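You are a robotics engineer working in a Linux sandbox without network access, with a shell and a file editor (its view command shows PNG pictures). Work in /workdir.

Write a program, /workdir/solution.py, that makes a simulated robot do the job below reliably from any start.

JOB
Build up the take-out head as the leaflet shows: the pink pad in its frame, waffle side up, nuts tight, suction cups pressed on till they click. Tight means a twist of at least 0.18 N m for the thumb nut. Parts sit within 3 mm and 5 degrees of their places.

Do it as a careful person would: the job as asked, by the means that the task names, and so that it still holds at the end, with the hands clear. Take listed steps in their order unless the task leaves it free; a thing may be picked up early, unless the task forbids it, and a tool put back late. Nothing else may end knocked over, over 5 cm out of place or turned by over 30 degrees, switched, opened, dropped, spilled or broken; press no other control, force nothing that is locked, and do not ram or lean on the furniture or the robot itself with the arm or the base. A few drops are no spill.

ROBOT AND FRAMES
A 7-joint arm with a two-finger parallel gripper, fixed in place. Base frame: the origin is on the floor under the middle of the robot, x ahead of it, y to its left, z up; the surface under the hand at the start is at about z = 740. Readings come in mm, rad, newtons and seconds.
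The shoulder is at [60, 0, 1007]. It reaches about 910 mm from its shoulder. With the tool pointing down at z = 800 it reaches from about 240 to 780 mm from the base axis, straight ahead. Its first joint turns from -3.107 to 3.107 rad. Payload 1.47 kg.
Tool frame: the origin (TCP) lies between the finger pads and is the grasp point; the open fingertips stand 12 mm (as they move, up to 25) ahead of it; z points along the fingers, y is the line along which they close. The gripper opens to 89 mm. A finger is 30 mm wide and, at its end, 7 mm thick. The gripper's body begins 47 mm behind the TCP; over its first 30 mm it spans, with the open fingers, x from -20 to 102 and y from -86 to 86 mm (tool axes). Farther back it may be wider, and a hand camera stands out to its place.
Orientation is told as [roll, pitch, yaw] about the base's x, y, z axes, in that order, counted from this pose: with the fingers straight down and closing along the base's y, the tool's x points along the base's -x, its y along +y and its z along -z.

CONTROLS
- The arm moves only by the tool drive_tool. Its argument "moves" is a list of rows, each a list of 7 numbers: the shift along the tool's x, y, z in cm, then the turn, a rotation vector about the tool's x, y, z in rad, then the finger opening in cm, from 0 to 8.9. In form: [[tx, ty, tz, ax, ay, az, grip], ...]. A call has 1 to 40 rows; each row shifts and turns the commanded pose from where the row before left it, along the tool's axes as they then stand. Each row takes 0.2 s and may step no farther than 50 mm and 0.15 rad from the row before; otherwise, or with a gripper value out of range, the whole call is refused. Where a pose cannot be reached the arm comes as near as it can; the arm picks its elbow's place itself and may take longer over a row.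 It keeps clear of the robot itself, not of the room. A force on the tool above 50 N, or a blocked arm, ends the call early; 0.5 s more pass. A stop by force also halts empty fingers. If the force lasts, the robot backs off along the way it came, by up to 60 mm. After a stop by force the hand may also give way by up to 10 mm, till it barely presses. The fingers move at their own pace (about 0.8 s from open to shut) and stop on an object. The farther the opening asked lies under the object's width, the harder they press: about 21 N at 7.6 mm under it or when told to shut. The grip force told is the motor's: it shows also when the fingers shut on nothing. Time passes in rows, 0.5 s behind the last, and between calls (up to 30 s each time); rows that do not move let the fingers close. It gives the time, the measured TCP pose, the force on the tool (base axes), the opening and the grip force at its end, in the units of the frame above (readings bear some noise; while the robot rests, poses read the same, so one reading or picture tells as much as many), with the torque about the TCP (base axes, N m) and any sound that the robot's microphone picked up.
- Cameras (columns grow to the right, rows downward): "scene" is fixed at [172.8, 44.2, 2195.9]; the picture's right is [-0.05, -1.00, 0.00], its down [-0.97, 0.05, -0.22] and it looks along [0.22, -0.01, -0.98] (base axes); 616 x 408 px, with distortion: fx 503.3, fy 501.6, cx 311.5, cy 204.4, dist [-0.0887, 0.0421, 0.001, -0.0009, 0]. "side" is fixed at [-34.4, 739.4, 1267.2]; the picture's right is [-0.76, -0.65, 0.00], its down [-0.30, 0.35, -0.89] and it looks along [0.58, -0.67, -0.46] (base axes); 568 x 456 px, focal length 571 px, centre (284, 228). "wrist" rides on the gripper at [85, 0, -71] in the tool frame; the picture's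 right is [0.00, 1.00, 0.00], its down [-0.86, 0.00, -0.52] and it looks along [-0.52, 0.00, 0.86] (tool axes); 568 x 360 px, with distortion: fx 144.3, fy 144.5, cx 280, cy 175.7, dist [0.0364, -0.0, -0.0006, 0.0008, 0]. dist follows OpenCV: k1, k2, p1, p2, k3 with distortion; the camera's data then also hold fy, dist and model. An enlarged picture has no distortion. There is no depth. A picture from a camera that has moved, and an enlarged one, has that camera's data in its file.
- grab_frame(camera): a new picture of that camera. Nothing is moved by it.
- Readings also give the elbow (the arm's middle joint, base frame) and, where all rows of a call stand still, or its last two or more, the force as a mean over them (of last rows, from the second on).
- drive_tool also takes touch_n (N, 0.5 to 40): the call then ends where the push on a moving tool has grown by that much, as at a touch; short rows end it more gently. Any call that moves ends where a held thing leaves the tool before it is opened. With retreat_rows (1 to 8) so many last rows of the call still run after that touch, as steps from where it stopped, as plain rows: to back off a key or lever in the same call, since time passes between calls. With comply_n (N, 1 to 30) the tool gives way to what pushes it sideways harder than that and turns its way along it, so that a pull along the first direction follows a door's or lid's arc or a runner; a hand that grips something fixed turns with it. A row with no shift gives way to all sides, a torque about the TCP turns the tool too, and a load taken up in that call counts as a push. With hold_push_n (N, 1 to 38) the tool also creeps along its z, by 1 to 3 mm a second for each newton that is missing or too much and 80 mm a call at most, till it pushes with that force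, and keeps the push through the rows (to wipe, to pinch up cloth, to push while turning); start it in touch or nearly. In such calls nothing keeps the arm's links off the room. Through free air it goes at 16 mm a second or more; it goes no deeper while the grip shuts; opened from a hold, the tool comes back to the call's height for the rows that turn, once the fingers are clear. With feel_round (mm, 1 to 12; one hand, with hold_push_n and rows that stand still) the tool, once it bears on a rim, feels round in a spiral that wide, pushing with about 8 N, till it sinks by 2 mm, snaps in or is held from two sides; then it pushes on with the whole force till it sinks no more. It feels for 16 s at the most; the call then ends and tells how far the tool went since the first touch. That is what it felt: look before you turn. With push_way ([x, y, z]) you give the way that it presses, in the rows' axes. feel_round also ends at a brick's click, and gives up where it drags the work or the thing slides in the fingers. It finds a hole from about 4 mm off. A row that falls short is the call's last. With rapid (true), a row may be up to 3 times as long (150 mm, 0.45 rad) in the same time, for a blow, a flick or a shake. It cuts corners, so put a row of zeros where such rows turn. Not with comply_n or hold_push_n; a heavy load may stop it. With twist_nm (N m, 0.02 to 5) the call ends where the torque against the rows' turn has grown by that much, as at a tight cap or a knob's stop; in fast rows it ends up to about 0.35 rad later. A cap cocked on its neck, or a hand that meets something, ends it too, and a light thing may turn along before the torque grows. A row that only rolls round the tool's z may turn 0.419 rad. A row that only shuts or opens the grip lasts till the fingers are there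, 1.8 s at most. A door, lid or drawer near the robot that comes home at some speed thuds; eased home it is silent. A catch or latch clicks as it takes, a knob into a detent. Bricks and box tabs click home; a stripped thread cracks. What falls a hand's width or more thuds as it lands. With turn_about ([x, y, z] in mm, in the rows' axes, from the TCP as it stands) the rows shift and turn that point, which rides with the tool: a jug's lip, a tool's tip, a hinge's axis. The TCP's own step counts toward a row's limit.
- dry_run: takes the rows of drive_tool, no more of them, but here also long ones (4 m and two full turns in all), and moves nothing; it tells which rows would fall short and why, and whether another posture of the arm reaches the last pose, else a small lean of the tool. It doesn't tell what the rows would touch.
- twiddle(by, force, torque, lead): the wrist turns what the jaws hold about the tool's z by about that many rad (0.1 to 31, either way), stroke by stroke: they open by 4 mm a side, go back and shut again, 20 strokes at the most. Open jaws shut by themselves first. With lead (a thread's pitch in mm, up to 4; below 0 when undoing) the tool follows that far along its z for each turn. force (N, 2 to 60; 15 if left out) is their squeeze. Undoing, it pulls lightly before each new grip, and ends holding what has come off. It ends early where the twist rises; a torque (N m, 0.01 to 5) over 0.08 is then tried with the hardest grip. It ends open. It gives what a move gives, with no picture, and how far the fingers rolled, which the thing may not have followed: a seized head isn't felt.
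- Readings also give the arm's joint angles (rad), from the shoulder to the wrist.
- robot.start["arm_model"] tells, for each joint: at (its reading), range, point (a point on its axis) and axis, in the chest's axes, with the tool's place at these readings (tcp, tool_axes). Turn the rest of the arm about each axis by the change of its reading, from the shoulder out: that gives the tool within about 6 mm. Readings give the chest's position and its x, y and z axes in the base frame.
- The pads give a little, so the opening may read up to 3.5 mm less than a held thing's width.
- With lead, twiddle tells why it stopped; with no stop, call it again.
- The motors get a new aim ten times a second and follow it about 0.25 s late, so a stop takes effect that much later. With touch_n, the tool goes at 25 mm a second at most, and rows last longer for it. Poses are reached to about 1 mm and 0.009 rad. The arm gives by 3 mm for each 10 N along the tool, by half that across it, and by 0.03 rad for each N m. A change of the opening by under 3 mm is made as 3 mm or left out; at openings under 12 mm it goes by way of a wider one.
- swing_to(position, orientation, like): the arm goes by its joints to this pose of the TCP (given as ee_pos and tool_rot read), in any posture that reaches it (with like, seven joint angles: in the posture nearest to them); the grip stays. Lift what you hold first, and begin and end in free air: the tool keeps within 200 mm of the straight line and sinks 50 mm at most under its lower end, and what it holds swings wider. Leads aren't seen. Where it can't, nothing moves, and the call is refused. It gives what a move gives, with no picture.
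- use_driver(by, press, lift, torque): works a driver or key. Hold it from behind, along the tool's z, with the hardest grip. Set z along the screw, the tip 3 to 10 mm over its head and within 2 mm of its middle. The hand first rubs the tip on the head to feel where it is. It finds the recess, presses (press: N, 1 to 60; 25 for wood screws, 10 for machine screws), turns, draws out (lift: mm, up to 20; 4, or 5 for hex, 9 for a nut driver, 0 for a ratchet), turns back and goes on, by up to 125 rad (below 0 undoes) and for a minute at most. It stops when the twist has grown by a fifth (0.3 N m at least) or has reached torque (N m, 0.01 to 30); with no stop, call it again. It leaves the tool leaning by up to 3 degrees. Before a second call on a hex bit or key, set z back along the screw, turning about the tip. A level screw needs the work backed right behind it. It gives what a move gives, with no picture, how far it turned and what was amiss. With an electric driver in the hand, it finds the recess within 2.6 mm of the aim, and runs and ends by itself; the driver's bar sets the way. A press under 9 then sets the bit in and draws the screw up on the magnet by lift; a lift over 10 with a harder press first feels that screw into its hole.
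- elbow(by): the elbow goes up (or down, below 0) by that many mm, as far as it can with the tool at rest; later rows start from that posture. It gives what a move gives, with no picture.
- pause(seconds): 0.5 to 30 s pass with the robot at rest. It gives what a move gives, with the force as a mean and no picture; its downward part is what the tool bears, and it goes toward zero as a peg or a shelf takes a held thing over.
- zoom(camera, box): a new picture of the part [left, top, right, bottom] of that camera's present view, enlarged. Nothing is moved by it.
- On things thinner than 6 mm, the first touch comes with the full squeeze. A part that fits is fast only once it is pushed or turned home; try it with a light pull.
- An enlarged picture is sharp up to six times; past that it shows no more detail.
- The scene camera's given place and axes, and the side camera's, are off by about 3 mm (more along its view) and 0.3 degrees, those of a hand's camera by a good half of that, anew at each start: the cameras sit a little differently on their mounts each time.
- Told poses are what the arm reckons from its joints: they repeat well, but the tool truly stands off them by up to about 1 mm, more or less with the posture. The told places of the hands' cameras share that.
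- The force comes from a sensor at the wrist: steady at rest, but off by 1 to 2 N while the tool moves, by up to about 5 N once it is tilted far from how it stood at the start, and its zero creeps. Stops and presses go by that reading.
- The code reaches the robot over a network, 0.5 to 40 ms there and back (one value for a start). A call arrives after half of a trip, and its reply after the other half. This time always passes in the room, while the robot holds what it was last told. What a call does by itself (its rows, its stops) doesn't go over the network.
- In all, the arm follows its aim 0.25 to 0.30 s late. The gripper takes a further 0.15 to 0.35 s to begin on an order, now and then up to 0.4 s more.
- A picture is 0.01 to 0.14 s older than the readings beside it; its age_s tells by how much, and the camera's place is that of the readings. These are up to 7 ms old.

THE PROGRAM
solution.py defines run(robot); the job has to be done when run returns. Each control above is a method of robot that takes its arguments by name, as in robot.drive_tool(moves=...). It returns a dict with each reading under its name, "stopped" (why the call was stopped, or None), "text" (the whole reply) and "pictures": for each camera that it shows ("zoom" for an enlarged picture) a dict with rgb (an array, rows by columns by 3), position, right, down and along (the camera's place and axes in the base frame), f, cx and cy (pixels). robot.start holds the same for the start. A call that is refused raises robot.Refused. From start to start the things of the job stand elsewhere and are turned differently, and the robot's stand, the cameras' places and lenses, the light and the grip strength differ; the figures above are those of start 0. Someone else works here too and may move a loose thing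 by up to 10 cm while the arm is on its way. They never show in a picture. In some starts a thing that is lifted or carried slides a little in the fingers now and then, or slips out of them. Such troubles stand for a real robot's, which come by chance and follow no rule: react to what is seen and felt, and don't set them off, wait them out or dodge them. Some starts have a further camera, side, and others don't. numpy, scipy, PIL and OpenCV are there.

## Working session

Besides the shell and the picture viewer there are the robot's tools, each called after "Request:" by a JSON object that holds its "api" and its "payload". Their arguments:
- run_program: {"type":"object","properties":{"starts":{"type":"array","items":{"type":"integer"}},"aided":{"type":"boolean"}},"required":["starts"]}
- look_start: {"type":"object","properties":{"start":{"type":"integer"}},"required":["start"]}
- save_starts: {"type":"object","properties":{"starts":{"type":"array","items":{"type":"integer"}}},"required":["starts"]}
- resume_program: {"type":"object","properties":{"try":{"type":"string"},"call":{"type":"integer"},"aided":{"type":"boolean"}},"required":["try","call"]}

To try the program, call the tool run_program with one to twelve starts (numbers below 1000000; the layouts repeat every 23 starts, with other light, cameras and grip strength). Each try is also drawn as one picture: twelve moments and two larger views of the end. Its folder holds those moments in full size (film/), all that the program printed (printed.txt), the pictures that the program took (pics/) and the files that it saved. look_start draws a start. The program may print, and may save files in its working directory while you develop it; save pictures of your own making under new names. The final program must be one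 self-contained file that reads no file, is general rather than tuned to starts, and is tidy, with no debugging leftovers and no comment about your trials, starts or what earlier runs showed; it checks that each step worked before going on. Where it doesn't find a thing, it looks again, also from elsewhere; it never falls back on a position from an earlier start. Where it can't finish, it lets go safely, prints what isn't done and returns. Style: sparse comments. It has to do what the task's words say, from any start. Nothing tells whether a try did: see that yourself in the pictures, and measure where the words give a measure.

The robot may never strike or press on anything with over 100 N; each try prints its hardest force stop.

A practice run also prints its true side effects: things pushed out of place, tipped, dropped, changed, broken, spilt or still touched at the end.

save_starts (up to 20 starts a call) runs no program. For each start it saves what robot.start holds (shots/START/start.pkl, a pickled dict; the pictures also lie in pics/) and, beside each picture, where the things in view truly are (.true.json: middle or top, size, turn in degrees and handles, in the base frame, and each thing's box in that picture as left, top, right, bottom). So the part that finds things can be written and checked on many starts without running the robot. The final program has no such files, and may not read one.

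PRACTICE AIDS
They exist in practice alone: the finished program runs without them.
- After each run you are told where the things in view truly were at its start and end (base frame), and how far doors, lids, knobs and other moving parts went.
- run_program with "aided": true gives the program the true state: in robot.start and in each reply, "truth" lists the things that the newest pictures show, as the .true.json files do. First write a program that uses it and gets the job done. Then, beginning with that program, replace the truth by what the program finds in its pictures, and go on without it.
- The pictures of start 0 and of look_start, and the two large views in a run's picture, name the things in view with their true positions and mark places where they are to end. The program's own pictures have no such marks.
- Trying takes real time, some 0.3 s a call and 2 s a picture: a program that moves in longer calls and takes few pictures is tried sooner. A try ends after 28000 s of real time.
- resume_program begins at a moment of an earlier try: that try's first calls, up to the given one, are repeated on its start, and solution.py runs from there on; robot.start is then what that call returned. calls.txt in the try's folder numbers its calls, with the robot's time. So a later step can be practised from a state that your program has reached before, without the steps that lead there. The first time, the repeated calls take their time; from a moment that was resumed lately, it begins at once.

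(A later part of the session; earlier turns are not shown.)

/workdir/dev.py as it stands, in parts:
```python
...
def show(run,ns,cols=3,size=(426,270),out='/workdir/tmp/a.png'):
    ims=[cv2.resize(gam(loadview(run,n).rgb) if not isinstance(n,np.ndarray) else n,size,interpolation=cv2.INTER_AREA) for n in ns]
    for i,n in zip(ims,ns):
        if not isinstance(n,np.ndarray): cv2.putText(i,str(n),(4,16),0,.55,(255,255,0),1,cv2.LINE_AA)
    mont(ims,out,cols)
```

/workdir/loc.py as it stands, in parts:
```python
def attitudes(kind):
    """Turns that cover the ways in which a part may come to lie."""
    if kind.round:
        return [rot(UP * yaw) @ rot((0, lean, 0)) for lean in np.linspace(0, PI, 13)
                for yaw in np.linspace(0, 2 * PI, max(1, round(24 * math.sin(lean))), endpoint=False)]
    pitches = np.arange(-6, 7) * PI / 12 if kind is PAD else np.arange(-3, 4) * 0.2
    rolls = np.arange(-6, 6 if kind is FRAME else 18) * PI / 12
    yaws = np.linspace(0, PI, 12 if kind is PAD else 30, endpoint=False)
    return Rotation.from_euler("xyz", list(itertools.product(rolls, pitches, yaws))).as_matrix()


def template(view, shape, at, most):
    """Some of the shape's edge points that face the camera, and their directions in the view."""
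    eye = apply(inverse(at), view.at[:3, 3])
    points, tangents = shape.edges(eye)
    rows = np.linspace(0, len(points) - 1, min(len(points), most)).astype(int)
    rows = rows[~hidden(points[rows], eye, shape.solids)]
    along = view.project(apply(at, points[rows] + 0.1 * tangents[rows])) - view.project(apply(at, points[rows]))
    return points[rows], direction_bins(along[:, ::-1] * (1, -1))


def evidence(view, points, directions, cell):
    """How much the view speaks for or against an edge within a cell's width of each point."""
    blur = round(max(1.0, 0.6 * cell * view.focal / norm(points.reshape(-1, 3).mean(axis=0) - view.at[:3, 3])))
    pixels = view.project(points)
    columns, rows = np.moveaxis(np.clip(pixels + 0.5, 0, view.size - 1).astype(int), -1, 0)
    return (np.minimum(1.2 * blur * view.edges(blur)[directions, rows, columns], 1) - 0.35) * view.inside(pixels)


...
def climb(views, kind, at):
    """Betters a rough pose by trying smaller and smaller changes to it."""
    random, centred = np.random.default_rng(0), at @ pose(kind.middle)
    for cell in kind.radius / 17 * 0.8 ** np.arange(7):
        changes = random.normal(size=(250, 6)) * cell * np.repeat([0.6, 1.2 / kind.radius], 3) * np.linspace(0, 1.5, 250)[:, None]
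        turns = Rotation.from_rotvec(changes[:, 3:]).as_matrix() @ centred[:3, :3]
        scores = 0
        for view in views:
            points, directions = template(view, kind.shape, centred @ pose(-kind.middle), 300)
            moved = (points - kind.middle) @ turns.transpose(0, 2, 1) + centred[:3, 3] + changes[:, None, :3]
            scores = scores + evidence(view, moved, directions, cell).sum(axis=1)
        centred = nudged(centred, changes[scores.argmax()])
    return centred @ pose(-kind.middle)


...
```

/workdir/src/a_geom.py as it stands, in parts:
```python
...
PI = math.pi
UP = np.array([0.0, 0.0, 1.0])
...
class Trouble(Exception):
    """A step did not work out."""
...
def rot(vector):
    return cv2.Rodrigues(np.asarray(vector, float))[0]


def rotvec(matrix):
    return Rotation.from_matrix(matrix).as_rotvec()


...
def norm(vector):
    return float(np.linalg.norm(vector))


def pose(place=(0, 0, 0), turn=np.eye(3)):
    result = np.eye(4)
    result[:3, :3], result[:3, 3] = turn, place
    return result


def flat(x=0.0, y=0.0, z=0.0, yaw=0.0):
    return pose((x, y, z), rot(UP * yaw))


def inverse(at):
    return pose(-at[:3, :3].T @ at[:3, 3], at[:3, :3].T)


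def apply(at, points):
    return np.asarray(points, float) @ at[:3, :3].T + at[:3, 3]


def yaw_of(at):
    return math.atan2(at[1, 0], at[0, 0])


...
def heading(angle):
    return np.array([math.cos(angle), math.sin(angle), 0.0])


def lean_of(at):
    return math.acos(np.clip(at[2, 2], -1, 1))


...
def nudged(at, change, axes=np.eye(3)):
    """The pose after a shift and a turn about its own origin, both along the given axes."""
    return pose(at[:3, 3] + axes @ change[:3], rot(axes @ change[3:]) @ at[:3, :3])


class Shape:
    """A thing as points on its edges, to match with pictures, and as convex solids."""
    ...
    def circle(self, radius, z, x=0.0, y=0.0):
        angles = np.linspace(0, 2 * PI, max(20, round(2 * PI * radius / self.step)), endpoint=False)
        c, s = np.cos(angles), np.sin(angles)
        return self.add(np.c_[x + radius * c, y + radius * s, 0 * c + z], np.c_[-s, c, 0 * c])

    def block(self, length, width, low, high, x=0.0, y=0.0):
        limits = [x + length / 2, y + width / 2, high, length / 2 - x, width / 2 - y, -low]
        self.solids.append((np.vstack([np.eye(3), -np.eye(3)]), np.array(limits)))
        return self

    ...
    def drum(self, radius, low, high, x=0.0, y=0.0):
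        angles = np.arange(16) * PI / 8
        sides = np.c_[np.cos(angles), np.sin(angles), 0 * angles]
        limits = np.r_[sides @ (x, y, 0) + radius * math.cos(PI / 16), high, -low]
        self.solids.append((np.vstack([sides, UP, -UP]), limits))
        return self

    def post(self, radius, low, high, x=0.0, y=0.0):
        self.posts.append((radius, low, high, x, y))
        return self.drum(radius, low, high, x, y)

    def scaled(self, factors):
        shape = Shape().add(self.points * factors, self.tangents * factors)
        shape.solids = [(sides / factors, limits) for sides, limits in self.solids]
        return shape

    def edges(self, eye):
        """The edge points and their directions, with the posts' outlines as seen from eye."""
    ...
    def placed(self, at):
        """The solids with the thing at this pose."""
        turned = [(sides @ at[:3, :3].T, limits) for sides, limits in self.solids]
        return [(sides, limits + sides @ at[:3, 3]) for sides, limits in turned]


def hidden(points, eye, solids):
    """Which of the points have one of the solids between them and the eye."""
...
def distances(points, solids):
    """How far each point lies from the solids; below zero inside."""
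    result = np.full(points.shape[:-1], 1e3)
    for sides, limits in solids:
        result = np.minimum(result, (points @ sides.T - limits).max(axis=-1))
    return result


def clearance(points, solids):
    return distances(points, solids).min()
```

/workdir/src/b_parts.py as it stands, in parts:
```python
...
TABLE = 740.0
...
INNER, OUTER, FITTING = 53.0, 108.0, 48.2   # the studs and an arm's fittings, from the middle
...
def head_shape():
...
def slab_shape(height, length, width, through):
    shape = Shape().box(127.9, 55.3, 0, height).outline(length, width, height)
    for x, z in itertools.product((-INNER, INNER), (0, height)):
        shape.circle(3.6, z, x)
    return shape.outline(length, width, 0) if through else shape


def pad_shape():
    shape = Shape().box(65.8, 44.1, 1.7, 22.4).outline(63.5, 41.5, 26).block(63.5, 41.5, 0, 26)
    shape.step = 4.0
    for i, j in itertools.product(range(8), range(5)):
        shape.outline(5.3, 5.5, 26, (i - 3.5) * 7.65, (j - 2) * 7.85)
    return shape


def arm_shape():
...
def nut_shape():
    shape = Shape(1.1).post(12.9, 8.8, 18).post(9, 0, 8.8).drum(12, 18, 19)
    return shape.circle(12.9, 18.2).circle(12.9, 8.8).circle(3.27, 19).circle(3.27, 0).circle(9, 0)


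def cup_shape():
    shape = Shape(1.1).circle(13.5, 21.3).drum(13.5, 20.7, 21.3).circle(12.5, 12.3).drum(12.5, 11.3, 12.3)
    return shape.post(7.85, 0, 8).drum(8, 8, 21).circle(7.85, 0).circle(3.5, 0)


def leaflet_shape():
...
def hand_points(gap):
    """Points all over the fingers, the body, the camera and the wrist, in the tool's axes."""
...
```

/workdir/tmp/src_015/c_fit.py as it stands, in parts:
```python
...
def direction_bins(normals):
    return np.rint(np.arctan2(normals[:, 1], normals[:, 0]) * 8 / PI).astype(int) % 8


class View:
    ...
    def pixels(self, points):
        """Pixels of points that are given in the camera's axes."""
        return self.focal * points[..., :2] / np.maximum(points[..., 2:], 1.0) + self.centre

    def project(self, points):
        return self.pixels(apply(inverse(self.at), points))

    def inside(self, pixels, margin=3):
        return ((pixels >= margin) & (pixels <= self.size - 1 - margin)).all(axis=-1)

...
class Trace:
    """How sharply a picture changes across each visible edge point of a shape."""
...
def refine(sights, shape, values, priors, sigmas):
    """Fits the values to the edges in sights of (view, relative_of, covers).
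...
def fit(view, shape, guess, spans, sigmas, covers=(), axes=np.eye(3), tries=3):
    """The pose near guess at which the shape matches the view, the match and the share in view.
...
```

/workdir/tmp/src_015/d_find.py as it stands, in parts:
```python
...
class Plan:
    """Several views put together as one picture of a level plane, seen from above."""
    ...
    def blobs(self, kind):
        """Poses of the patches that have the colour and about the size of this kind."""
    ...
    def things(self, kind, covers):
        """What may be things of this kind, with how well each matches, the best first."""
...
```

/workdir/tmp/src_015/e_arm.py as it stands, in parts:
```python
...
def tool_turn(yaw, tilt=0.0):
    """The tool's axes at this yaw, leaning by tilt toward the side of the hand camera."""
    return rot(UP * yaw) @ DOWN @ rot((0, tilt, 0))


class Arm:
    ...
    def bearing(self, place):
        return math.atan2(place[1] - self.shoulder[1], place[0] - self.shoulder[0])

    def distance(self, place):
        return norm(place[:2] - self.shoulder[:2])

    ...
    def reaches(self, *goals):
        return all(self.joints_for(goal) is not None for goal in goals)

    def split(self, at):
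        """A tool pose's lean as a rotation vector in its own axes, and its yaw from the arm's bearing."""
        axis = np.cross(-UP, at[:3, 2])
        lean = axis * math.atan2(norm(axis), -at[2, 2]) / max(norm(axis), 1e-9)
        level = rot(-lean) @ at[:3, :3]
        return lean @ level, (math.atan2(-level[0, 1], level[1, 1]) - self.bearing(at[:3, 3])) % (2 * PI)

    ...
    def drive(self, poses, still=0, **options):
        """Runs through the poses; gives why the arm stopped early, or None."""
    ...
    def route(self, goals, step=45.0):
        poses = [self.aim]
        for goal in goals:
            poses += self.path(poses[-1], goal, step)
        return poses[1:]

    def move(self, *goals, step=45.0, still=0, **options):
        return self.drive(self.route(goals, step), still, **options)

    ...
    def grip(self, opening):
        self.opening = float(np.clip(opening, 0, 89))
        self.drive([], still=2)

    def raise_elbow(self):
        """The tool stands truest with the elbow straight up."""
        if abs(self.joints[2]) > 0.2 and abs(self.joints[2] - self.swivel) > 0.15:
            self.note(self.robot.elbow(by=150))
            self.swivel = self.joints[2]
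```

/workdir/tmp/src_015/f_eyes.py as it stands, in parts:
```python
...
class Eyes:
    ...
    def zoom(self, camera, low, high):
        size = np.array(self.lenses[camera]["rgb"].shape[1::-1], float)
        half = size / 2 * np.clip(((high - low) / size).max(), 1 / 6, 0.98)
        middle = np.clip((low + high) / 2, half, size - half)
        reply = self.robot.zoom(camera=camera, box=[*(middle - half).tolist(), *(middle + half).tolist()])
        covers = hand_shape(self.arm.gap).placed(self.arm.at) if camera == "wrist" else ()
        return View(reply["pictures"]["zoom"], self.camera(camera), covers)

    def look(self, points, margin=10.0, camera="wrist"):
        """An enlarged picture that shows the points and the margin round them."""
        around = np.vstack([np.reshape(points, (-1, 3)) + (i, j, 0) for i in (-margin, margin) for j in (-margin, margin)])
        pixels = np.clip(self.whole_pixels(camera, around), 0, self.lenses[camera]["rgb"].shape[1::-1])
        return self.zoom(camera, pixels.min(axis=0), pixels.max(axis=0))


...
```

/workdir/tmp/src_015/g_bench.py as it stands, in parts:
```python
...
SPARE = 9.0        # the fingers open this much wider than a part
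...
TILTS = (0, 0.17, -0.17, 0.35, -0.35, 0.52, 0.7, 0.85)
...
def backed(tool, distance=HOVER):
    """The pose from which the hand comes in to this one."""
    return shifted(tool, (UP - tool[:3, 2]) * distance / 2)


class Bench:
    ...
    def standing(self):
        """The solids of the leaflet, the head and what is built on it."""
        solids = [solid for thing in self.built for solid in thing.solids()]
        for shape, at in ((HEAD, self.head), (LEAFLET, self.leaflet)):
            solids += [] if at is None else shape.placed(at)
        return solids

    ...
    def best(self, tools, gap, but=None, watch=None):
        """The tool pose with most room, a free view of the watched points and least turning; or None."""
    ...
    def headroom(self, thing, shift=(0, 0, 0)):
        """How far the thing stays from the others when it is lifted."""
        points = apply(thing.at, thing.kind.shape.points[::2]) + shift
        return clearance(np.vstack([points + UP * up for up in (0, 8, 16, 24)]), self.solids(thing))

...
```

View /workdir/tmp/a.png

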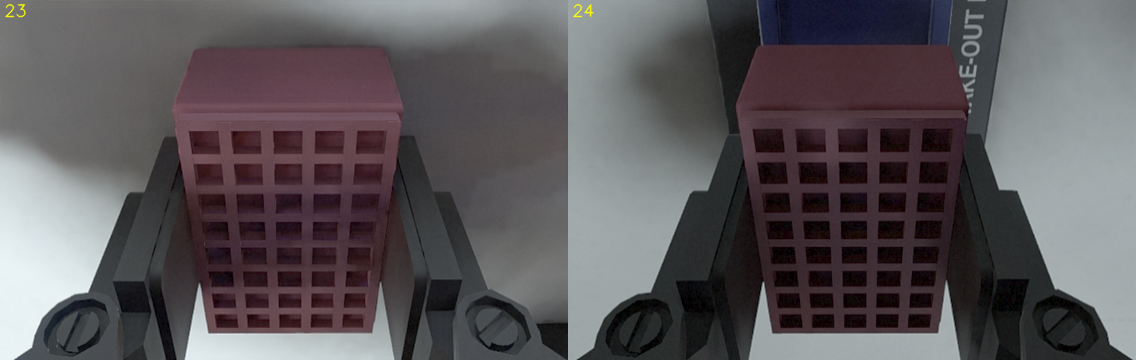

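```bash
cd /workdir && python ed.py <<'E'
@@ geom
import functools
==
import collections
import functools
@@ geom
def shifted(at, shift):
==
def turn_between(first, second):
    """The least turn that takes one unit vector to the other."""
    axis = np.cross(first, second)
    return rot((axis / norm(axis) if norm(axis) > 1e-9 else np.eye(3)[1]) * math.atan2(norm(axis), first @ second))


def shifted(at, shift):
@@ parts
    shape = Shape(1.1).post(12.9, 8.8, 18).post(9, 0, 8.8).drum(12, 18, 19)
    return shape.circle(12.9, 18.2).circle(12.9, 8.8).circle(3.27, 19).circle(3.27, 0).circle(9, 0)
==
    shape = Shape(1.1).post(12.9, 8.8, 18).post(8, 0, 8.2).drum(12, 8.2, 19)
    return shape.circle(12.9, 18.2).circle(12.9, 8.8).circle(3.27, 19).circle(8, 8.1).circle(8, 0).circle(4, 0)
@@ parts
class Kind:
...
def fingertip(gap):
==
class Kind:
    """A kind of loose part.

    grip: the height at which the fingers touch it, and how far their tips reach past that.
    pinches: where else they can hold it, each as a point, the axis that they close along and the width there.
    quarters: the quarter turns that it needs when it stands on an end, on a side and upside down.
    hues: the range of its colour, in degrees.
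    """

    def __init__(self, name, count, shape, size, grip, pinches, quarters, hues=None):
        self.name, self.count, self.shape, self.grip, self.pinches, self.hues = name, count, shape, grip, pinches, hues
        self.length, self.width, self.height = self.size = size
        self.round, self.middle, self.radius = self.length == self.width, UP * self.height / 2, norm(size) / 2
        self.turns = np.arange(24) * PI / 12 if self.round else (0, PI)
        self.corners = np.array(list(itertools.product((-0.5, 0.5), (-0.5, 0.5), (0, 1)))) * size
        self.faces = list(zip([*np.eye(3), *-np.eye(3)], (*quarters[:2], 0, *quarters)))

    def resting(self, up):
        """The part's pose when it rests on the origin with this one of its axes pointing up."""
        turn = turn_between(up, UP)
        return pose(UP * (np.abs(up) @ self.size) / 2 - turn @ self.middle, turn)


def slab_pinches(height):
    return [((x, 0, height / 2), 1, 56) for x in (0, -30, 30)] + [((x, 0, height / 2), 2, height) for x in (-45, 45)]


HEAD, LEAFLET = head_shape(), leaflet_shape()
PLATE = Kind("backing plate", 1, slab_shape(12, 67.2, 45.1, False), (128, 55.6, 12), (7.5, 5),
             slab_pinches(12), (1, 2, 2), (205, 265))
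PAD = Kind("pad", 1, pad_shape(), (66, 44, 26), (15, 8),
           [((0, 0, 13), 0, 66), ((0, 0, 13), 1, 44), ((0, 0, 13), 2, 26)], (1, 1, 2), (310, 368))
FRAME = Kind("pad frame", 1, slab_shape(14, 67.4, 45.8, True), (128, 55.6, 14), (8.5, 6), slab_pinches(14), (1, 2, 0))
ARM = Kind("cup arm", 2, arm_shape(), (120, 20, 38), (10, 4),
           [((x, 0, 9), 1, 20) for x in (0, -25, 25)] + [((x, 0, 26), 0, 14) for x in (-FITTING, FITTING)], (3, 1, 2))
NUT = Kind("thumb nut", 4, nut_shape(), (26, 26, 19), (15, 3.5), [((0, 0, z), 1, 26) for z in (12, 15)], (1, 1, 2), (20, 70))
CUP = Kind("suction cup", 4, cup_shape(), (27, 27, 21.5), (16, 12), [((0, 0, 12), 1, 27)], (1, 1, 2), (115, 180))
KINDS = (PLATE, PAD, NUT, CUP, FRAME, ARM)
SQUASHED_CUP = CUP.shape.scaled(np.array([1.02, 0.89, 1]))


class Thing:
    def __init__(self, kind, at):
        self.kind, self.at, self.failures, self.least_match = kind, at, 0, 0.75

    def middle(self):
        return apply(self.at, self.kind.middle)

    def solids(self):
        return self.kind.shape.placed(self.at)

    def foot(self):
        """How far over the table its lowest point is."""
        return min(self.at[2, 3], apply(self.at, self.kind.shape.points)[:, 2].min()) - TABLE

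    def face(self):
        """Its axis that points most nearly up, and the quarter turns that it needs from there."""
        return max(self.kind.faces, key=lambda face: face[0] @ self.at[2, :3])

    def fallen(self):
        return lean_of(self.at) * self.kind.radius > 2.5

    def settle(self, slack):
        """Squares up a pose that is nearly square, and puts it on the table if it is within slack of it."""
        kind, turn = self.kind, self.at[:3, :3]
        if kind.round:
            turn = rot(UP * math.atan2(turn[1, 2], turn[0, 2])) @ rot((0, lean_of(self.at), 0))
        elif kind is FRAME and turn[2, 2] < 0:
            turn = turn * (1, -1, -1)
        up = max((turn @ up for up, _ in kind.faces), key=lambda up: up[2])
        if norm(up - UP) * kind.radius < 2.5:
            turn = turn_between(up, UP) @ turn
        self.at = pose(self.middle() - turn @ kind.middle, turn)
        if self.foot() < slack:
            self.at = shifted(self.at, -UP * self.foot())
        return self


def fingertip(gap):
@@ e_arm
        self.sounds, self.swivel = [], 0.0
==
        self.clicks, self.swivel = 0, 0.0
@@ e_arm
        self.sounds.append(str(reply.get("heard", "")))
==
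        self.clicks += any(sound in str(reply.get("heard", "")) for sound in ("snap", "click"))
@@ e_arm
        turn = math.hypot(abs(last_yaw - yaw + sweep) + 0.3 * abs(sweep), norm(last_lean - lean))
...
        return poses
==

        def between(share):
            place = here + share * (there - here)
            level = tool_turn(yaw + share * (last_yaw - yaw) + self.bearing(place))
            return pose(place, level @ rot(lean + share * (last_lean - lean)))

        probes = [between(share)[:3, :3] for share in np.linspace(0, 1, 21)]
        turn = 20 * max(norm(rotvec(first.T @ second)) for first, second in zip(probes, probes[1:]))
        count = max(1, math.ceil(norm(there - here) / step), math.ceil(turn / 0.135))
        return [between(share) for share in np.arange(1, count + 1) / count]
@@ e_arm
        sweep = self.bearing(there) - self.bearing(here)

==

@@ e_arm
norm(error[:3]) > 6 + 0.4 * norm(self.force) or
==
norm(error[:3]) > 6 + norm(self.force) or
@@ eyes
        return self.zoom(camera, pixels.min(axis=0), pixels.max(axis=0))


==
        return self.zoom(camera, pixels.min(axis=0), pixels.max(axis=0))

E
sed -n '/def path/,/def drive/p' src/e_arm.py; sed -n '/def look/,/def calibrate/p' src/f_eyes.py; cat ed.py
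```

```text
edited 10
    def path(self, start, goal, step=45.0):
        """Poses along a straight line; the wrist turns the way that its range allows."""
        (lean, yaw), (last_lean, last_yaw) = self.split(start), self.split(goal)
        here, there = start[:3, 3], goal[:3, 3]

        def between(share):
            place = here + share * (there - here)
            level = tool_turn(yaw + share * (last_yaw - yaw) + self.bearing(place))
            return pose(place, level @ rot(lean + share * (last_lean - lean)))

        probes = [between(share)[:3, :3] for share in np.linspace(0, 1, 21)]
        turn = 20 * max(norm(rotvec(first.T @ second)) for first, second in zip(probes, probes[1:]))
        count = max(1, math.ceil(norm(there - here) / step), math.ceil(turn / 0.135))
        return [between(share) for share in np.arange(1, count + 1) / count]

    def drive(self, poses, still=0, **options):
    def look(self, points, margin=10.0, camera="wrist"):
        """An enlarged picture that shows the points and the margin round them."""
        around = np.vstack([np.reshape(points, (-1, 3)) + (i, j, 0) for i in (-margin, margin) for j in (-margin, margin)])
        pixels = np.clip(self.whole_pixels(camera, around), 0, self.lenses[camera]["rgb"].shape[1::-1])
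        return self.zoom(camera, pixels.min(axis=0), pixels.max(axis=0))

    def calibrate(self, views, head):
"""usage: python ed.py <<EOF   with blocks:  @@ file / old / == / new"""
import sys
cur=None; blocks=[]
for line in sys.stdin.read().split('\n'):
    if line.startswith('@@ '): cur=[line[3:].strip(),[],None]; blocks.append(cur)
    elif line=='==': cur[2]=[]
    elif cur: (cur[1] if cur[2] is None else cur[2]).append(line)
if blocks and blocks[-1][2] and blocks[-1][2][-1]=='': blocks[-1][2].pop()
files={}
for f,old,new in blocks:
    p='/workdir/'+f if '.' in f else [x for x in __import__('glob').glob('/workdir/src/*.py') if f in x.split('/')[-1]][0]
    s=files.get(p) or open(p).read(); old='\n'.join(old); new='\n'.join(new)
    if '\n...\n' in old:
        a,b=old.split('\n...\n'); assert s.count(a)==1,(f,s.count(a),a); i=s.index(a); j=len(s.rstrip('\n')) if b=='EOF' else s.index(b,i+len(a))+len(b); s=s[:i]+new+s[j:]
    else:
        assert s.count(old)==1,(f,s.count(old),old); s=s.replace(old,new)
    files[p]=s
for p,s in files.items(): open(p,'w').write(s)
print('edited',len(blocks))
```

```bash
cd /workdir && cat >> src/d_find.py <<'E'


def attitudes(kind):
    """Turns that cover the ways in which a part may come to lie."""
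    if kind.round:
        return [rot(UP * yaw) @ rot((0, lean, 0)) for lean in np.linspace(0, PI, 13)
                for yaw in np.linspace(0, 2 * PI, max(1, round(24 * math.sin(lean))), endpoint=False)]
    rolls = np.arange(-6, 6 if kind is FRAME else 18) * PI / 12
    pitches = np.arange(-6, 7) * PI / 12 if kind is PAD else np.array([*np.arange(-3, 4) * 0.2, -PI / 2, PI / 2])
    yaws = np.linspace(0, PI, 12 if kind is PAD else 30, endpoint=False)
    angles = [(roll, pitch, yaw) for roll, pitch, yaw in itertools.product(rolls, pitches, yaws) if abs(pitch) < 1.5 or roll == 0]
    return Rotation.from_euler("xyz", angles).as_matrix()


def template(view, shape, at, most):
    """Some of the shape's edge points that face the camera, and their directions in the view."""
    eye = apply(inverse(at), view.at[:3, 3])
    points, tangents = shape.edges(eye)
    rows = np.linspace(0, len(points) - 1, min(len(points), most)).astype(int)
    rows = rows[~hidden(points[rows], eye, shape.solids)]
    along = view.project(apply(at, points[rows] + 0.1 * tangents[rows])) - view.project(apply(at, points[rows]))
    return points[rows], direction_bins(along[:, ::-1] * (1, -1))


def evidence(view, points, directions, cell):
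    """How much the view speaks for or against an edge within a cell's width of each point."""
    blur = round(max(1.0, 0.6 * cell * view.focal / norm(points.reshape(-1, 3).mean(axis=0) - view.at[:3, 3])))
    pixels = view.project(points)
    columns, rows = np.moveaxis(np.clip(pixels + 0.5, 0, view.size - 1).astype(int), -1, 0)
    return (np.minimum(1.2 * blur * view.edges(blur)[directions, rows, columns], 1) - 0.35) * view.inside(pixels)


def rough_poses(views, kind, place, solids):
    """The best poses on a coarse grid over this place, two for each range of leans."""
    cell, centre = kind.radius / 17, np.array([*place[:2], TABLE + 48])
    spans = np.array([20, 20, math.ceil(45 / cell)])
    grid = centre + cell * np.stack(np.mgrid[tuple(slice(-span - 17, span + 18) for span in spans)], axis=-1)
    free = np.minimum(distances(grid, solids), grid[..., 2] - TABLE + 2)
    volumes = [(60 * (evidence(view, grid, slice(8), cell) * (free > 1) - (free < -1 - cell))).astype(np.int16) for view in views]
    ranges, size = [[] for _ in range(7)], 2 * spans + 1
    for turn in attitudes(kind):
        total, at = np.zeros(size, np.int16), pose(centre - turn @ kind.middle, turn)
        for view, volume in zip(views, volumes):
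            points, directions = template(view, kind.shape, shifted(at, -25 * UP), 110)
            for (i, j, k), direction in zip(np.rint((points - kind.middle) @ turn.T / cell).astype(int) + 17, directions):
                total += volume[direction, i:i + size[0], j:j + size[1], k:k + size[2]]
        top = np.array(np.unravel_index(total.argmax(), size))
        ranges[round(lean_of(at) * 6 / PI)].append((total.max(), shifted(at, cell * (top - spans))))
    return [at for found in ranges for _, at in sorted(found, key=lambda pair: -pair[0])[:2]]


def climb(views, kind, at):
    """Betters a rough pose by trying smaller and smaller changes to it."""
    random, centred = np.random.default_rng(0), at @ pose(kind.middle)
    sizes = np.outer(np.linspace(0, 1.5, 250), np.repeat([0.6, 1.2 / kind.radius], 3))
    for cell in kind.radius / 17 * 0.8 ** np.arange(7):
        changes, scores = random.normal(0, cell * sizes), 0
        turns = Rotation.from_rotvec(changes[:, 3:]).as_matrix() @ centred[:3, :3]
        for view in views:
            points, directions = template(view, kind.shape, centred @ pose(-kind.middle), 300)
            moved = (points - kind.middle) @ turns.transpose(0, 2, 1) + centred[:3, 3] + changes[:, None, :3]
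            scores = scores + evidence(view, moved, directions, cell).sum(axis=1)
        centred = nudged(centred, changes[scores.argmax()])
    return centred @ pose(-kind.middle)


def locate(views, kind, place, solids):
    """The thing of this kind that lies, any way up, near this place; and how much of it the views show.

    The worth is about 1 or more for a thing that is there.
    """
    results = []
    for rough in rough_poses(views, kind, place, solids):
        guess = climb(views, kind, rough)
        sights = [(view, lambda change, view=view: inverse(view.at) @ nudged(guess, change), solids) for view in views]
        change, match, _ = refine(sights, kind.shape, np.zeros(6), np.zeros(6), (3, 3, 3, 0.1, 0.1, 0.1))
        thing = Thing(kind, nudged(guess, change))
        seen = np.mean([len(Trace(view, kind.shape, inverse(view.at) @ thing.at, solids, 2).points) for view in views])
        results.append((thing, (match - 0.4) * seen / (2 * kind.radius) + 0.2 * min(0, thing.foot() + 3)))
    return max(results, key=lambda result: result[1])
E
python ed.py <<'E'
@@ bench
def hold_of(kind, tilt=0.0, offset=0.0):
==
# A way to take a part: tool poses that serve alike, the fingers' opening, and the tool's pose
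# when it puts the part down on the origin.
Way = collections.namedtuple("Way", "tools opening parked")


def hold_of(kind, tilt=0.0, offset=0.0):
@@ bench
def holds_of(kind):
...
    return [hold_of(kind, *way) for way in ways]
==
def plain_ways(thing):
    """The ways to take a part that stands upright, the plainest first."""
    kind = thing.kind
    offsets = (0, 6, 10) if kind.round or kind is PAD else (0, 15, 30, 42)
    holds = {(tilt, side * offset) for tilt in TILTS[:-1] for offset in offsets for side in (-1, 1)}
    for tilt, offset in sorted(holds, key=lambda hold: (abs(hold[0] - 0.01) + 0.3 * (hold[1] / offsets[-1]) ** 2, hold)):
        hold = hold_of(kind, tilt, offset)
        yield Way([thing.at @ flat(yaw=turn) @ hold for turn in kind.turns], kind.width + SPARE, hold)


def turning_holds(thing):
    """Holds on a fallen part that serve both where it lies and on another of its faces, each with a cost."""
    kind, needed = thing.kind, thing.face()[1]
    faces = [(up, quarters, kind.resting(up)) for up, quarters in kind.faces if quarters <= max(0, needed - kind.round)]
    for (point, axis, width), side, angle in itertools.product(kind.pinches, (-1, 1), np.arange(60) * PI / 30):
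        across = side * np.eye(3)[axis]
        along = rot(across * angle)[:, axis - 1]
        turn = np.c_[np.cross(across, along), across, along]
        for (up, quarters, rest), offset in itertools.product(faces, range(-12, 13, 3)):
            steep = -np.array([thing.at[2, :3], up]) @ along
            if up[axis] or steep.min() < 0.45:
                continue
            hold = pose(point + turn @ (offset, 0, -fingertip(width)), turn)
            room = np.array([apply(at @ hold, hand_points(width))[:, 2].min() for at in (thing.at, rest)]) - (TABLE, 0) - 1.8
            lift = np.clip(2.5 * steep[1] - room[1], 0, 5 * kind.round)
            deepest = min(11, *(room + (0, lift + 1e-6)) / steep)
            for depth in {deepest, min(deepest, 4)} if deepest >= 2.5 else ():
                cost = 10 * quarters - 2 * steep.sum() - 0.1 * depth + (offset / 15) ** 2 + abs(point[0]) / 50 + 0.2 * lift
                yield cost, shifted(hold, depth * along), width, shifted(rest, lift * UP)


def turning_ways(thing):
    """The ways to take a fallen part, those that bring it nearest to upright first."""
    kind, body = thing.kind, Shape().block(122, 172, -200, -47, 41)
    turns = kind.turns[::2] if kind.round and abs(thing.at[2, 2]) > 0.95 else (0,)
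    for _, hold, width, rest in sorted(turning_holds(thing), key=lambda found: found[0]):
        if (clearance(apply(hold, hand_points(width + SPARE)), kind.shape.solids) > 1
                and clearance(kind.shape.points, body.placed(hold)) > 2):
            yield Way([thing.at @ flat(yaw=turn) @ hold for turn in turns], width + SPARE, rest @ hold)
    if kind.round:
        ball = flat(*thing.middle()[:2], TABLE + thing.foot())
        for tilt in TILTS[:-1]:
            hold = hold_of(CUP, tilt)
            yield Way([ball @ flat(yaw=turn) @ hold for turn in kind.turns], 2 * kind.radius, hold)
@@ bench
    def update(self, plan):
...
                    wanted -= 1
==
    def missing(self, kind):
        return kind.count - sum(thing.kind is kind for thing in self.loose + self.built)

    def update(self, plan):
        """Takes over the loose things that a plan shows, and keeps those that it can't show; gives the new ones."""
        old, standing, self.loose = self.loose, self.standing(), []
        for kind in KINDS:
            known = [thing for thing in old if thing.kind is kind]
            found = [(match, next((twin for twin in known if moved(twin, thing.at) < 6), thing))
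                     for match, thing in (plan.things(kind, standing) if self.missing(kind) else ()) if match > 0.5]
            found += [(0.6, thing) for thing in known if plan.depth[plan.cell(thing.middle())] < 15]
            self.loose += [thing for thing in known if thing.fallen() or thing.foot() > 1]
            for _, thing in sorted(found, key=lambda pair: -pair[0]):
                core = apply(thing.at, np.linspace(-0.3, 0.3, 7)[:, None] * (kind.length, 0, 0) + 6 * UP)
                if self.missing(kind) and clearance(core, self.solids()) > 2:
                    self.loose.append(thing)
        return [thing for thing in self.loose if thing not in old]
@@ bench
class Bench:
==
def moved(thing, at):
    """How far any part of the thing lies from where this pose puts it."""
    ends = np.array([(-1, 0, 0), (1, 0, 0)]) * (thing.kind.length - thing.kind.width) / 2 + thing.kind.middle
    return min(np.abs(apply(thing.at, ends) - apply(at, ends[::order])).max() for order in (1, -1))


class Bench:
@@ bench
    def grasp(self, thing, at, hold, turns=None):
...
apply(at, kind.corners * (0.7, 0.7, 0.8) + 3 * UP))
==
    def grasp(self, thing, at, tools, gap):
        """The best of these tool poses on the thing when it stands at this pose; or None."""
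        return self.best(tools, gap, thing, apply(at, thing.kind.corners * (0.7, 0.7, 0.8) + 3 * UP))

    def placing(self, thing, goal, way):
        """The best tool pose for putting the thing at its goal; or None."""
        return self.grasp(thing, goal, [goal @ flat(yaw=turn) @ way.parked for turn in thing.kind.turns], way.opening)

    def choose(self, thing, ways, goal=None):
        """The first of the ways that can take the thing and suits the goal, with only its best tool pose left; or None."""
        for way in ways(thing):
            tool = self.grasp(thing, thing.at, way.tools, way.opening)
            if tool is not None and (goal is None or self.placing(thing, goal, way) is not None):
                return way._replace(tools=[tool])
        return None
@@ bench
        """Tool poses for dragging a long part: in a slab's recess, or on a fitting of an arm."""
==
        """The ways to drag a long part: in a slab's recess, or by a fitting of an arm."""
@@ bench
            yield tools

...
EOF
==
            yield Way(tools, 24 if thing.kind is ARM else 0, None)

    def parking(self, thing, way, near):
        """The tool pose that puts the held thing down in easy reach, away from everything else; or None."""
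        solids, places = self.solids(), [np.array([x, y, TABLE]) for x in range(340, 581, 30) for y in range(-240, 421, 30)]

        def cost(place):
            crowding = max(0, thing.kind.length / 2 + 70 - clearance(place + np.outer((5, 25), UP), solids))
            return 8 * crowding + 8 * max(0, self.arm.distance(place) - 600) + norm(place[:2] - near[:2])

        for place in sorted(places, key=cost)[:60]:
            tools = [flat(*place, yaw) @ way.parked for yaw in np.arange(12) * PI / 6]
            if thing.fallen():
                # leaning sideways leaves the part well placed for its next quarter turn
                tools = [tool for tool in tools if abs(tool[:3, 1] @ heading(self.arm.bearing(place))) > 0.8]
            tool = self.best(tools, way.opening)
            if tool is not None:
                return tool
        return None
E
cat > src/h_hand.py <<'E'


# ---------------------------------------------------------------- looking for, taking and putting things

TRAVEL = 885.0
WHOLE_TABLE = (200, -600), (1000, 760)


class Hand:
    def __init__(self, robot):
        self.arm = Arm(robot)
        self.eyes, self.bench = Eyes(robot, self.arm), Bench(self.arm)
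        self.thing = self.way = None                    # what is held, and how
        self.planned = self.held = self.seen = None     # its pose in the tool's axes
        self.lost, self.zero = None, np.zeros(3)

    def go(self, *goals, **options):
        self.expect(self.arm.move(*goals, **options))

    def expect(self, stop=None):
        """Raises Trouble if the held thing is gone or the arm was stopped."""
        if self.thing and stop:
            self.arm.drive([], still=5)
        if self.thing and self.arm.gap < (self.way.opening - SPARE) / 2:
            thing, self.thing = self.thing, None
            thing.at = flat(*self.arm.at[:2, 3], TABLE)
            self.lose(thing, "slipped out of the fingers")
        if stop:
            raise Trouble(f"the arm was stopped: {stop}")

    def lose(self, thing, how):
        self.lost = thing
        raise Trouble(f"the {thing.kind.name} {how}")

    def drawn_in(self, tool, radius):
        place = tool[:3, 3]
        return shifted(tool, -heading(self.arm.bearing(place)) * max(0, self.arm.distance(place) - radius))

    def over(self, tool):
        """The pose at travel height over this one, drawn in as far as the reach asks."""
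        tops = [apply(thing.at, thing.kind.corners)[:, 2].max() + 55 for thing in self.bench.loose]
        height = max([TRAVEL] + tops) + (self.thing.kind.radius if self.thing and self.thing.fallen() else 0)
        high = shifted(tool, UP * max(0, height - tool[2, 3]))
        options = (self.drawn_in(high, self.arm.distance(high[:3, 3]) - inward) for inward in range(0, 80, 5))
        return next((option for option in options if self.arm.reaches(option)), high)

    def travel(self, goal):
        arm, ends = self.arm, [self.over(self.arm.aim), self.over(goal)]
        leaflet = [] if self.bench.leaflet is None else LEAFLET.placed(self.bench.leaflet)
        points = hand_points(round(max(arm.gap, arm.opening)))
        straighten = max(norm(arm.split(end)[0]) for end in ends) > 0.75
        for radius, upright in ((1e4, straighten), (600, straighten), (600, True), (480, True)):
            middle = [self.drawn_in(end @ pose(turn=rot(-arm.split(end)[0] * upright)), radius) for end in ends]
            goals = [ends[0], *middle, ends[1]]
            goals = [goal for goal, before in zip(goals, [arm.aim] + goals) if not np.allclose(goal, before)]
            if all(arm.reaches(tool) and clearance(apply(tool, points), leaflet) > 12 for tool in arm.route(goals)[1::2]):
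                break
        self.go(*goals, step=32 if self.thing else 45)
        arm.raise_elbow()
        self.go(goal, step=25, still=2)
        self.zero = arm.force

    def park(self):
        place = self.arm.shoulder + 330 * heading(-0.95)
        self.travel(pose((*place[:2], 1020), tool_turn(PI - 0.95)))

    # looking

    def scene_views(self):
        self.park()
        return [self.eyes.look([(x + i, y + j, TABLE) for i in (-115, 115) for j in (-210, 210)], 45, "scene")
                for x in (355, 585, 815) for y in (-340, 80, 500)]

    def overlook(self, place, half=130.0, distance=170.0, yaws=np.arange(12) * PI / 6):
        """A view of the hand camera of the table round this place, or None."""
        place = np.array([*place[:2], TABLE])
        for tilt in (0, 0.3, 0.6, 0.85):
            turns = [tool_turn(self.arm.bearing(place) + yaw, tilt) for yaw in yaws]
            tools = [pose(place - turn @ (25, 0, distance + 60 * tilt), turn) for turn in turns]
            tool = self.bench.best(tools, 30, watch=place + np.array([(0, 0, 5)]))
            if tool is not None:
                self.arm.opening = 30
                self.travel(tool)
                return self.eyes.look([place, place + 60 * UP], half)
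        return None

    def sweep(self):
        """Views of the hand camera all over the table."""
        for radius, count, way in ((400, 5, 1), (600, 7, -1), (780, 7, 1)):
            for bearing in np.linspace(-0.85, 0.95, count)[::way]:
                place = self.arm.shoulder + radius * heading(bearing)
                view = self.overlook(place, 150, 210)
                if view:
                    yield place, view

    def identify(self, kind, place):
        """Looks from three sides for a thing that lies any way up near this place, and takes note of it."""
        sides = [PI + side + np.linspace(-0.6, 0.6, 5) for side in (-1.8, 0, 1.8)]
        views = list(filter(None, (self.overlook(place, 2.1 * kind.radius, 140 + kind.radius, yaws) for yaws in sides)))
        if views:
            thing, worth = locate(views, kind, place, self.bench.solids())
            if worth > 0.6:
                thing.least_match = 0.45
                self.bench.loose.append(thing.settle(5))

    def looks(self, near):
        """Ever wider looks at the table, each as views and the two corners of what they cover."""
        view = None if near is None else self.overlook(near)
        if view:
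            yield [view], near[:2] - 170, near[:2] + 170
        yield self.scene_views(), *WHOLE_TABLE
        for place, view in self.sweep():
            yield [view], place[:2] - 190, place[:2] + 190

    def suspects(self, kind, near, plan, views, corners):
        """Places where a fallen thing of this kind may lie."""
        bench = self.bench
        if not kind.hues:
            middles = [apply(bench.head, (x, 0, 0)) for x in (-70, 70)]
            return [] if len(views) == 1 else middles if near is None else [near, *middles]
        on_head = [at for at in Plan(views, *corners, 55).blobs(kind) if (np.abs((inverse(bench.head) @ at)[:2, 3]) < (150, 80)).all()]
        known = [thing.middle()[:2] for thing in bench.loose + bench.built if thing.kind is kind]
        return [at[:3, 3] for at in plan.blobs(kind) + on_head if all(norm(at[:2, 3] - place) > 14 for place in known)]

    def search(self, kind, near=None):
        """Looks for what is missing of this kind, first near the place where it was last."""
        bench, tried = self.bench, []

        def check(kind, place):
            if bench.missing(kind) and all(other is not kind or norm(place[:2] - spot) > kind.radius / 2 for other, spot in tried):
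                tried.append((kind, place[:2]))
                self.identify(kind, place)

        for count, (views, *corners) in enumerate(self.looks(near)):
            plan = Plan(views, *corners, 14, bench.standing())
            for thing in bench.update(plan):
                bench.loose.remove(thing)
                check(thing.kind, thing.middle())
            for place in self.suspects(kind, near, plan, views, corners):
                check(kind, place)
            if not any(map(bench.missing, KINDS if count == 0 and len(views) == 1 else [kind])):
                return

    def examine(self, thing, at, spans, sigmas, margin=12.0):
        """The thing's pose near this one, as the hand camera sees it now, and how well it matches.

        Spans and sigmas count away from the camera, across its view and upward.
        """
        view = self.eyes.look(apply(at, thing.kind.corners), margin)
        scale, axes = np.r_[np.ones(5), not thing.kind.round or abs(at[2, 2]) < 0.99], rot(UP * (yaw_of(view.at) - PI / 2))
        at, match, share = fit(view, thing.kind.shape, at, spans * scale, sigmas * scale, self.bench.solids(thing), axes)
        return at, match * min(1, 3 * share)

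    def sight(self, thing, way):
        """Goes to look at a loose thing; tells whether it stands where it was thought to."""
        self.arm.opening = way.opening
        self.travel(backed(way.tools[0]))
        at, match = self.examine(thing, thing.at, (9, 9, 0, 0, 0, 0.1), (8, 8, 0.3, 0, 0, 0.1), 18)
        shift = moved(thing, at)
        if match < (thing.least_match if shift < 4 else 0.7):
            self.lose(thing, "wasn't where it had been")
        thing.at = at
        return shift < 6

    def in_hand(self, guess, spans, sigmas):
        """Where the held thing seems to be in the tool's axes, and how well it matches there."""
        kind, at = self.thing.kind, self.arm.at @ guess
        view, shape = self.eyes.look(apply(at, kind.corners)), SQUASHED_CUP if kind is CUP else kind.shape
        at, match, _ = fit(view, shape, at, spans, sigmas, axes=at[:3, :3])
        return inverse(self.arm.at) @ at, match

    def follow_slide(self):
        """Takes note of how far the held thing has slid in the fingers."""
        before, first_match = self.seen
        now, match = self.in_hand(before, (0, 0.6, 9, 0, 0, 0), (0.15, 0.6, 6, 0, 0.004, 0))
        slide = (inverse(before) @ now)[2, 3]
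        if match > 0.6 * first_match and abs(slide) > 1:
            self.held = self.held @ flat(z=slide)

    # taking

    def approach(self, thing, ways, goal=None):
        """Looks at the thing and goes down toward it in the first of the ways that will do; gives that way, or None."""
        way = self.bench.choose(thing, ways, goal)
        for _ in range(4):
            if way is None:
                return None
            stayed = self.sight(thing, way)
            first, way = way, self.bench.choose(thing, ways, goal)
            if way and stayed and way.opening == first.opening:
                change = inverse(first.tools[0]) @ way.tools[0]
                if norm(rotvec(change[:3, :3])) < 0.3 and norm(change[:3, 3]) < 12:
                    self.go(backed(way.tools[0], 32), step=20)
                    return way
        raise Trouble(f"the {thing.kind.name} doesn't stay put")

    def pick(self, thing, goal=None):
        """Takes and lifts the thing, in a hold that also suits its goal; tells whether there was one."""
        arm, bench, fallen = self.arm, self.bench, thing.fallen()
        way = self.approach(thing, turning_ways if fallen else plain_ways, goal)
        if way is None:
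            return False
        tool, width, way_out = way.tools[0], way.opening - SPARE, np.zeros(3)
        if thing.foot() < 5 and bench.headroom(thing) < 2:
            slides = bench.slides(thing, tool, width, (12, 24, 42))
            way_out = min(slides, key=lambda slide: norm(slide[0]) - 8 * min(slide[1], 6), default=[way_out])[0]
        self.go(tool, step=5, touch_n=5)
        arm.grip(0)
        if not (width / 2 if fallen else width - 8) < arm.gap < width + 2.5:
            raise Trouble(f"the fingers missed the {thing.kind.name}")
        # the fingers square the part and bring it to their middle
        error = inverse(arm.at) @ tool
        self.planned = inverse(tool) @ thing.at
        self.held = pose(error[:3, 3] * (1, 0, 1), rot(rotvec(error[:3, :3]) * (0, 1, 0))) @ self.planned
        bench.loose.remove(thing)
        self.thing, self.way = thing, way
        if goal is not None:
            self.seen = self.in_hand(self.held, (3, 0.8, 0, 0, 0, 0), (3, 0.6, 0, 0, 0, 0))
        if way_out.any():
            self.go(shifted(tool, 0.5 * UP), shifted(tool, way_out + 0.5 * UP), step=6)
        self.go(shifted(tool, way_out + 40 * UP), step=15)
        return True

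    def drag(self, thing):
        """Draws a long part along the table to where it can be taken."""
        arm, bench = self.arm, self.bench

        def cost(slide):
            shift, room = slide
            return max(0, arm.distance(thing.middle() + shift) - 660) + 3 * max(0, 35 - room) + 0.15 * norm(shift)

        way = self.approach(thing, bench.handles) if thing.kind in (PLATE, FRAME, ARM) and not thing.fallen() else None
        if way is None:
            raise Trouble(f"the hand can't get at the {thing.kind.name}")
        tool, slides = way.tools[0], list(bench.slides(thing, way.tools[0], way.opening, range(30, 241, 30)))
        if not slides:
            raise Trouble(f"the {thing.kind.name} is hemmed in")
        shift = min(slides, key=cost)[0]
        if thing.kind is PLATE:
            self.go(backed(tool, 6), step=5, touch_n=5)
            self.lower(tool[2, 3] - 1, 2.0)
        else:
            self.go(tool, step=5, touch_n=5)
            arm.grip(0)
        stop = arm.shift(shift * (1 + (thing.kind is not ARM) * 12 / norm(shift)), step=5, touch_n=14)
        thing.at = shifted(thing.at, shift * ((arm.at - tool)[:3, 3] @ shift / (shift @ shift) if stop else 1))
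        arm.move(shifted(arm.at, -2 * shift / norm(shift) * (thing.kind is not ARM)))
        arm.grip(way.opening)
        self.go(backed(arm.aim), step=15)
        bench.loose.remove(thing)
        self.search(thing.kind, thing.middle())

    def fetch(self, thing):
        """Brings a thing out into the open, and nearer to upright if it has fallen over."""
        if self.pick(thing):
            self.set_down()
        else:
            self.drag(thing)

    # putting

    def lower(self, height, force, least=-2.5):
        """Sinks toward this height of the TCP, giving way sideways, till the hand bears that force or something clicks.

        Gives how far over the height it stays.
        """
        arm, clicks = self.arm, self.arm.clicks
        for _ in range(30):
            load, left = arm.force - self.zero, arm.at[2, 3] - height
            if load[2] > force or left < least + 0.7 or arm.clicks > clicks:
                break
            if load[2] < 1.2 and left > 2:
                arm.shift(UP * (height + least - arm.aim[2, 3]), step=3, touch_n=3.5)
                self.expect(arm.drive([], still=2))
            else:
                self.expect(arm.shift(np.r_[0.25 * load[:2], -1.5], still=2))
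        return arm.at[2, 3] - height

    def let_go(self, slack=0.0):
        """Eases off, opens the fingers and stands back; gives the thing."""
        thing, arm = self.thing, self.arm
        arm.move(arm.at)
        self.thing, thing.at, thing.least_match = None, arm.at @ self.held, 0.75
        self.bench.loose.append(thing.settle(slack))
        arm.grip(self.way.opening)
        self.go(backed(arm.aim), step=15, still=2)
        return thing

    def set_down(self):
        """Puts the held thing on a free part of the table."""
        tool = self.bench.parking(self.thing, self.way, self.arm.at[:3, 3])
        if tool is None:
            raise Trouble(f"there is no room to put the {self.thing.kind.name} down")
        self.travel(shifted(tool, 30 * UP))
        self.lower(tool[2, 3], 2.5)
        self.let_go(30)
        self.go(self.over(self.arm.aim), step=25)

    def insert(self, goal, entry, depth, force):
        """Brings the held thing to its goal, which it enters from entry mm over it, till at most depth are left."""
        kind, tool, clicks = self.thing.kind, self.bench.placing(self.thing, goal, self.way), self.arm.clicks
        if tool is None:
            raise Trouble(f"the hand can't get at the place of the {kind.name}")
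        self.travel(shifted(tool, UP * max(entry + 20, 40)))
        self.follow_slide()
        tool = tool @ self.planned @ inverse(self.held)
        self.go(shifted(tool, UP * (entry + 4)), step=8, touch_n=5)
        offsets = [(0, 0, 0)] + [radius * heading(k * 2 * PI / n) for radius, n in ((1.3, 4), (2.6, 6)) for k in range(n)]
        for offset in offsets:
            self.go(shifted(tool, offset + UP * (self.arm.at[2, 3] - tool[2, 3])), still=2)
            left = self.lower(tool[2, 3], force)
            while left > depth and self.arm.clicks == clicks and self.rub(tool):
                left = self.lower(tool[2, 3], force)
            if left <= depth or self.arm.clicks > clicks:
                return
            self.go(shifted(self.arm.at, 4 * UP))
        self.go(shifted(self.arm.aim, UP * (entry + 10 - left)), step=6)
        raise Trouble(f"the {kind.name} doesn't go into its place")

    def rub(self, tool):
        """Circles with a light push where the held thing has caught; tells whether it sank."""
        caught = self.arm.at[2, 3]
        middle = shifted(tool, UP * (caught - tool[2, 3] - 2))
        for radius in (1.6, 2.8):
            circle = [shifted(middle, radius * heading(k * PI / 4)) for k in range(9)]
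            self.expect(self.arm.drive(circle + [middle], still=1))
            if self.arm.at[2, 3] < caught - 0.9:
                return True
        return False
E
grep -h "HEARD" runs/015_start*/log.txt runs/016_start*/log.txt | sed 's/.*HEARD//' | sort | uniq -c; grep -h -A0 "HEARD" runs/015_start1/log.txt | cut -c1-160
```

```text
edited 7
      4  pop
     46  snap
     63  thud
      8  thud, thud
      1  thud, thud, thud
  #739 dr 3  t1086 667.8 -89.7 826.4 | 0.01 -0.0 -1.57 F -2.5 -1.4 9.0 Mz 0.01 g 26.5 27.7 q3 0.26  HEARD snap
--
  #743 dr 5  t1092 664.0 -90.5 854.4 | 0.01 0.0 -1.57 F -0.4 -0.7 -0.7 Mz 0.0 g 26.5 28.1 q3 0.27  HEARD pop
--
  #776 dr 3  t1133 669.0 -89.5 826.8 | 0.0 0.01 -1.83 F -3.3 -0.4 9.2 Mz 0.03 g 26.5 28.4 q3 0.22  HEARD snap
--
  #804 dr 3  t1164 572.1 -89.2 826.9 | 0.01 0.01 -1.83 F -2.5 -0.7 10.8 Mz 0.01 g 26.5 27.4 q3 0.21  HEARD snap
--
  #858 dr 3  t1221 571.8 126.4 827.3 | 0.0 0.0 -1.57 F -2.2 -1.4 8.7 Mz -0.01 g 26.5 28.2 q3 0.34  HEARD snap
--
  #888 dr 3  t1259 668.3 126.3 826.6 | 0.01 0.0 -1.57 F -1.2 -1.6 10.8 Mz 0.02 g 26.5 27.9 q3 0.28  HEARD snap
```

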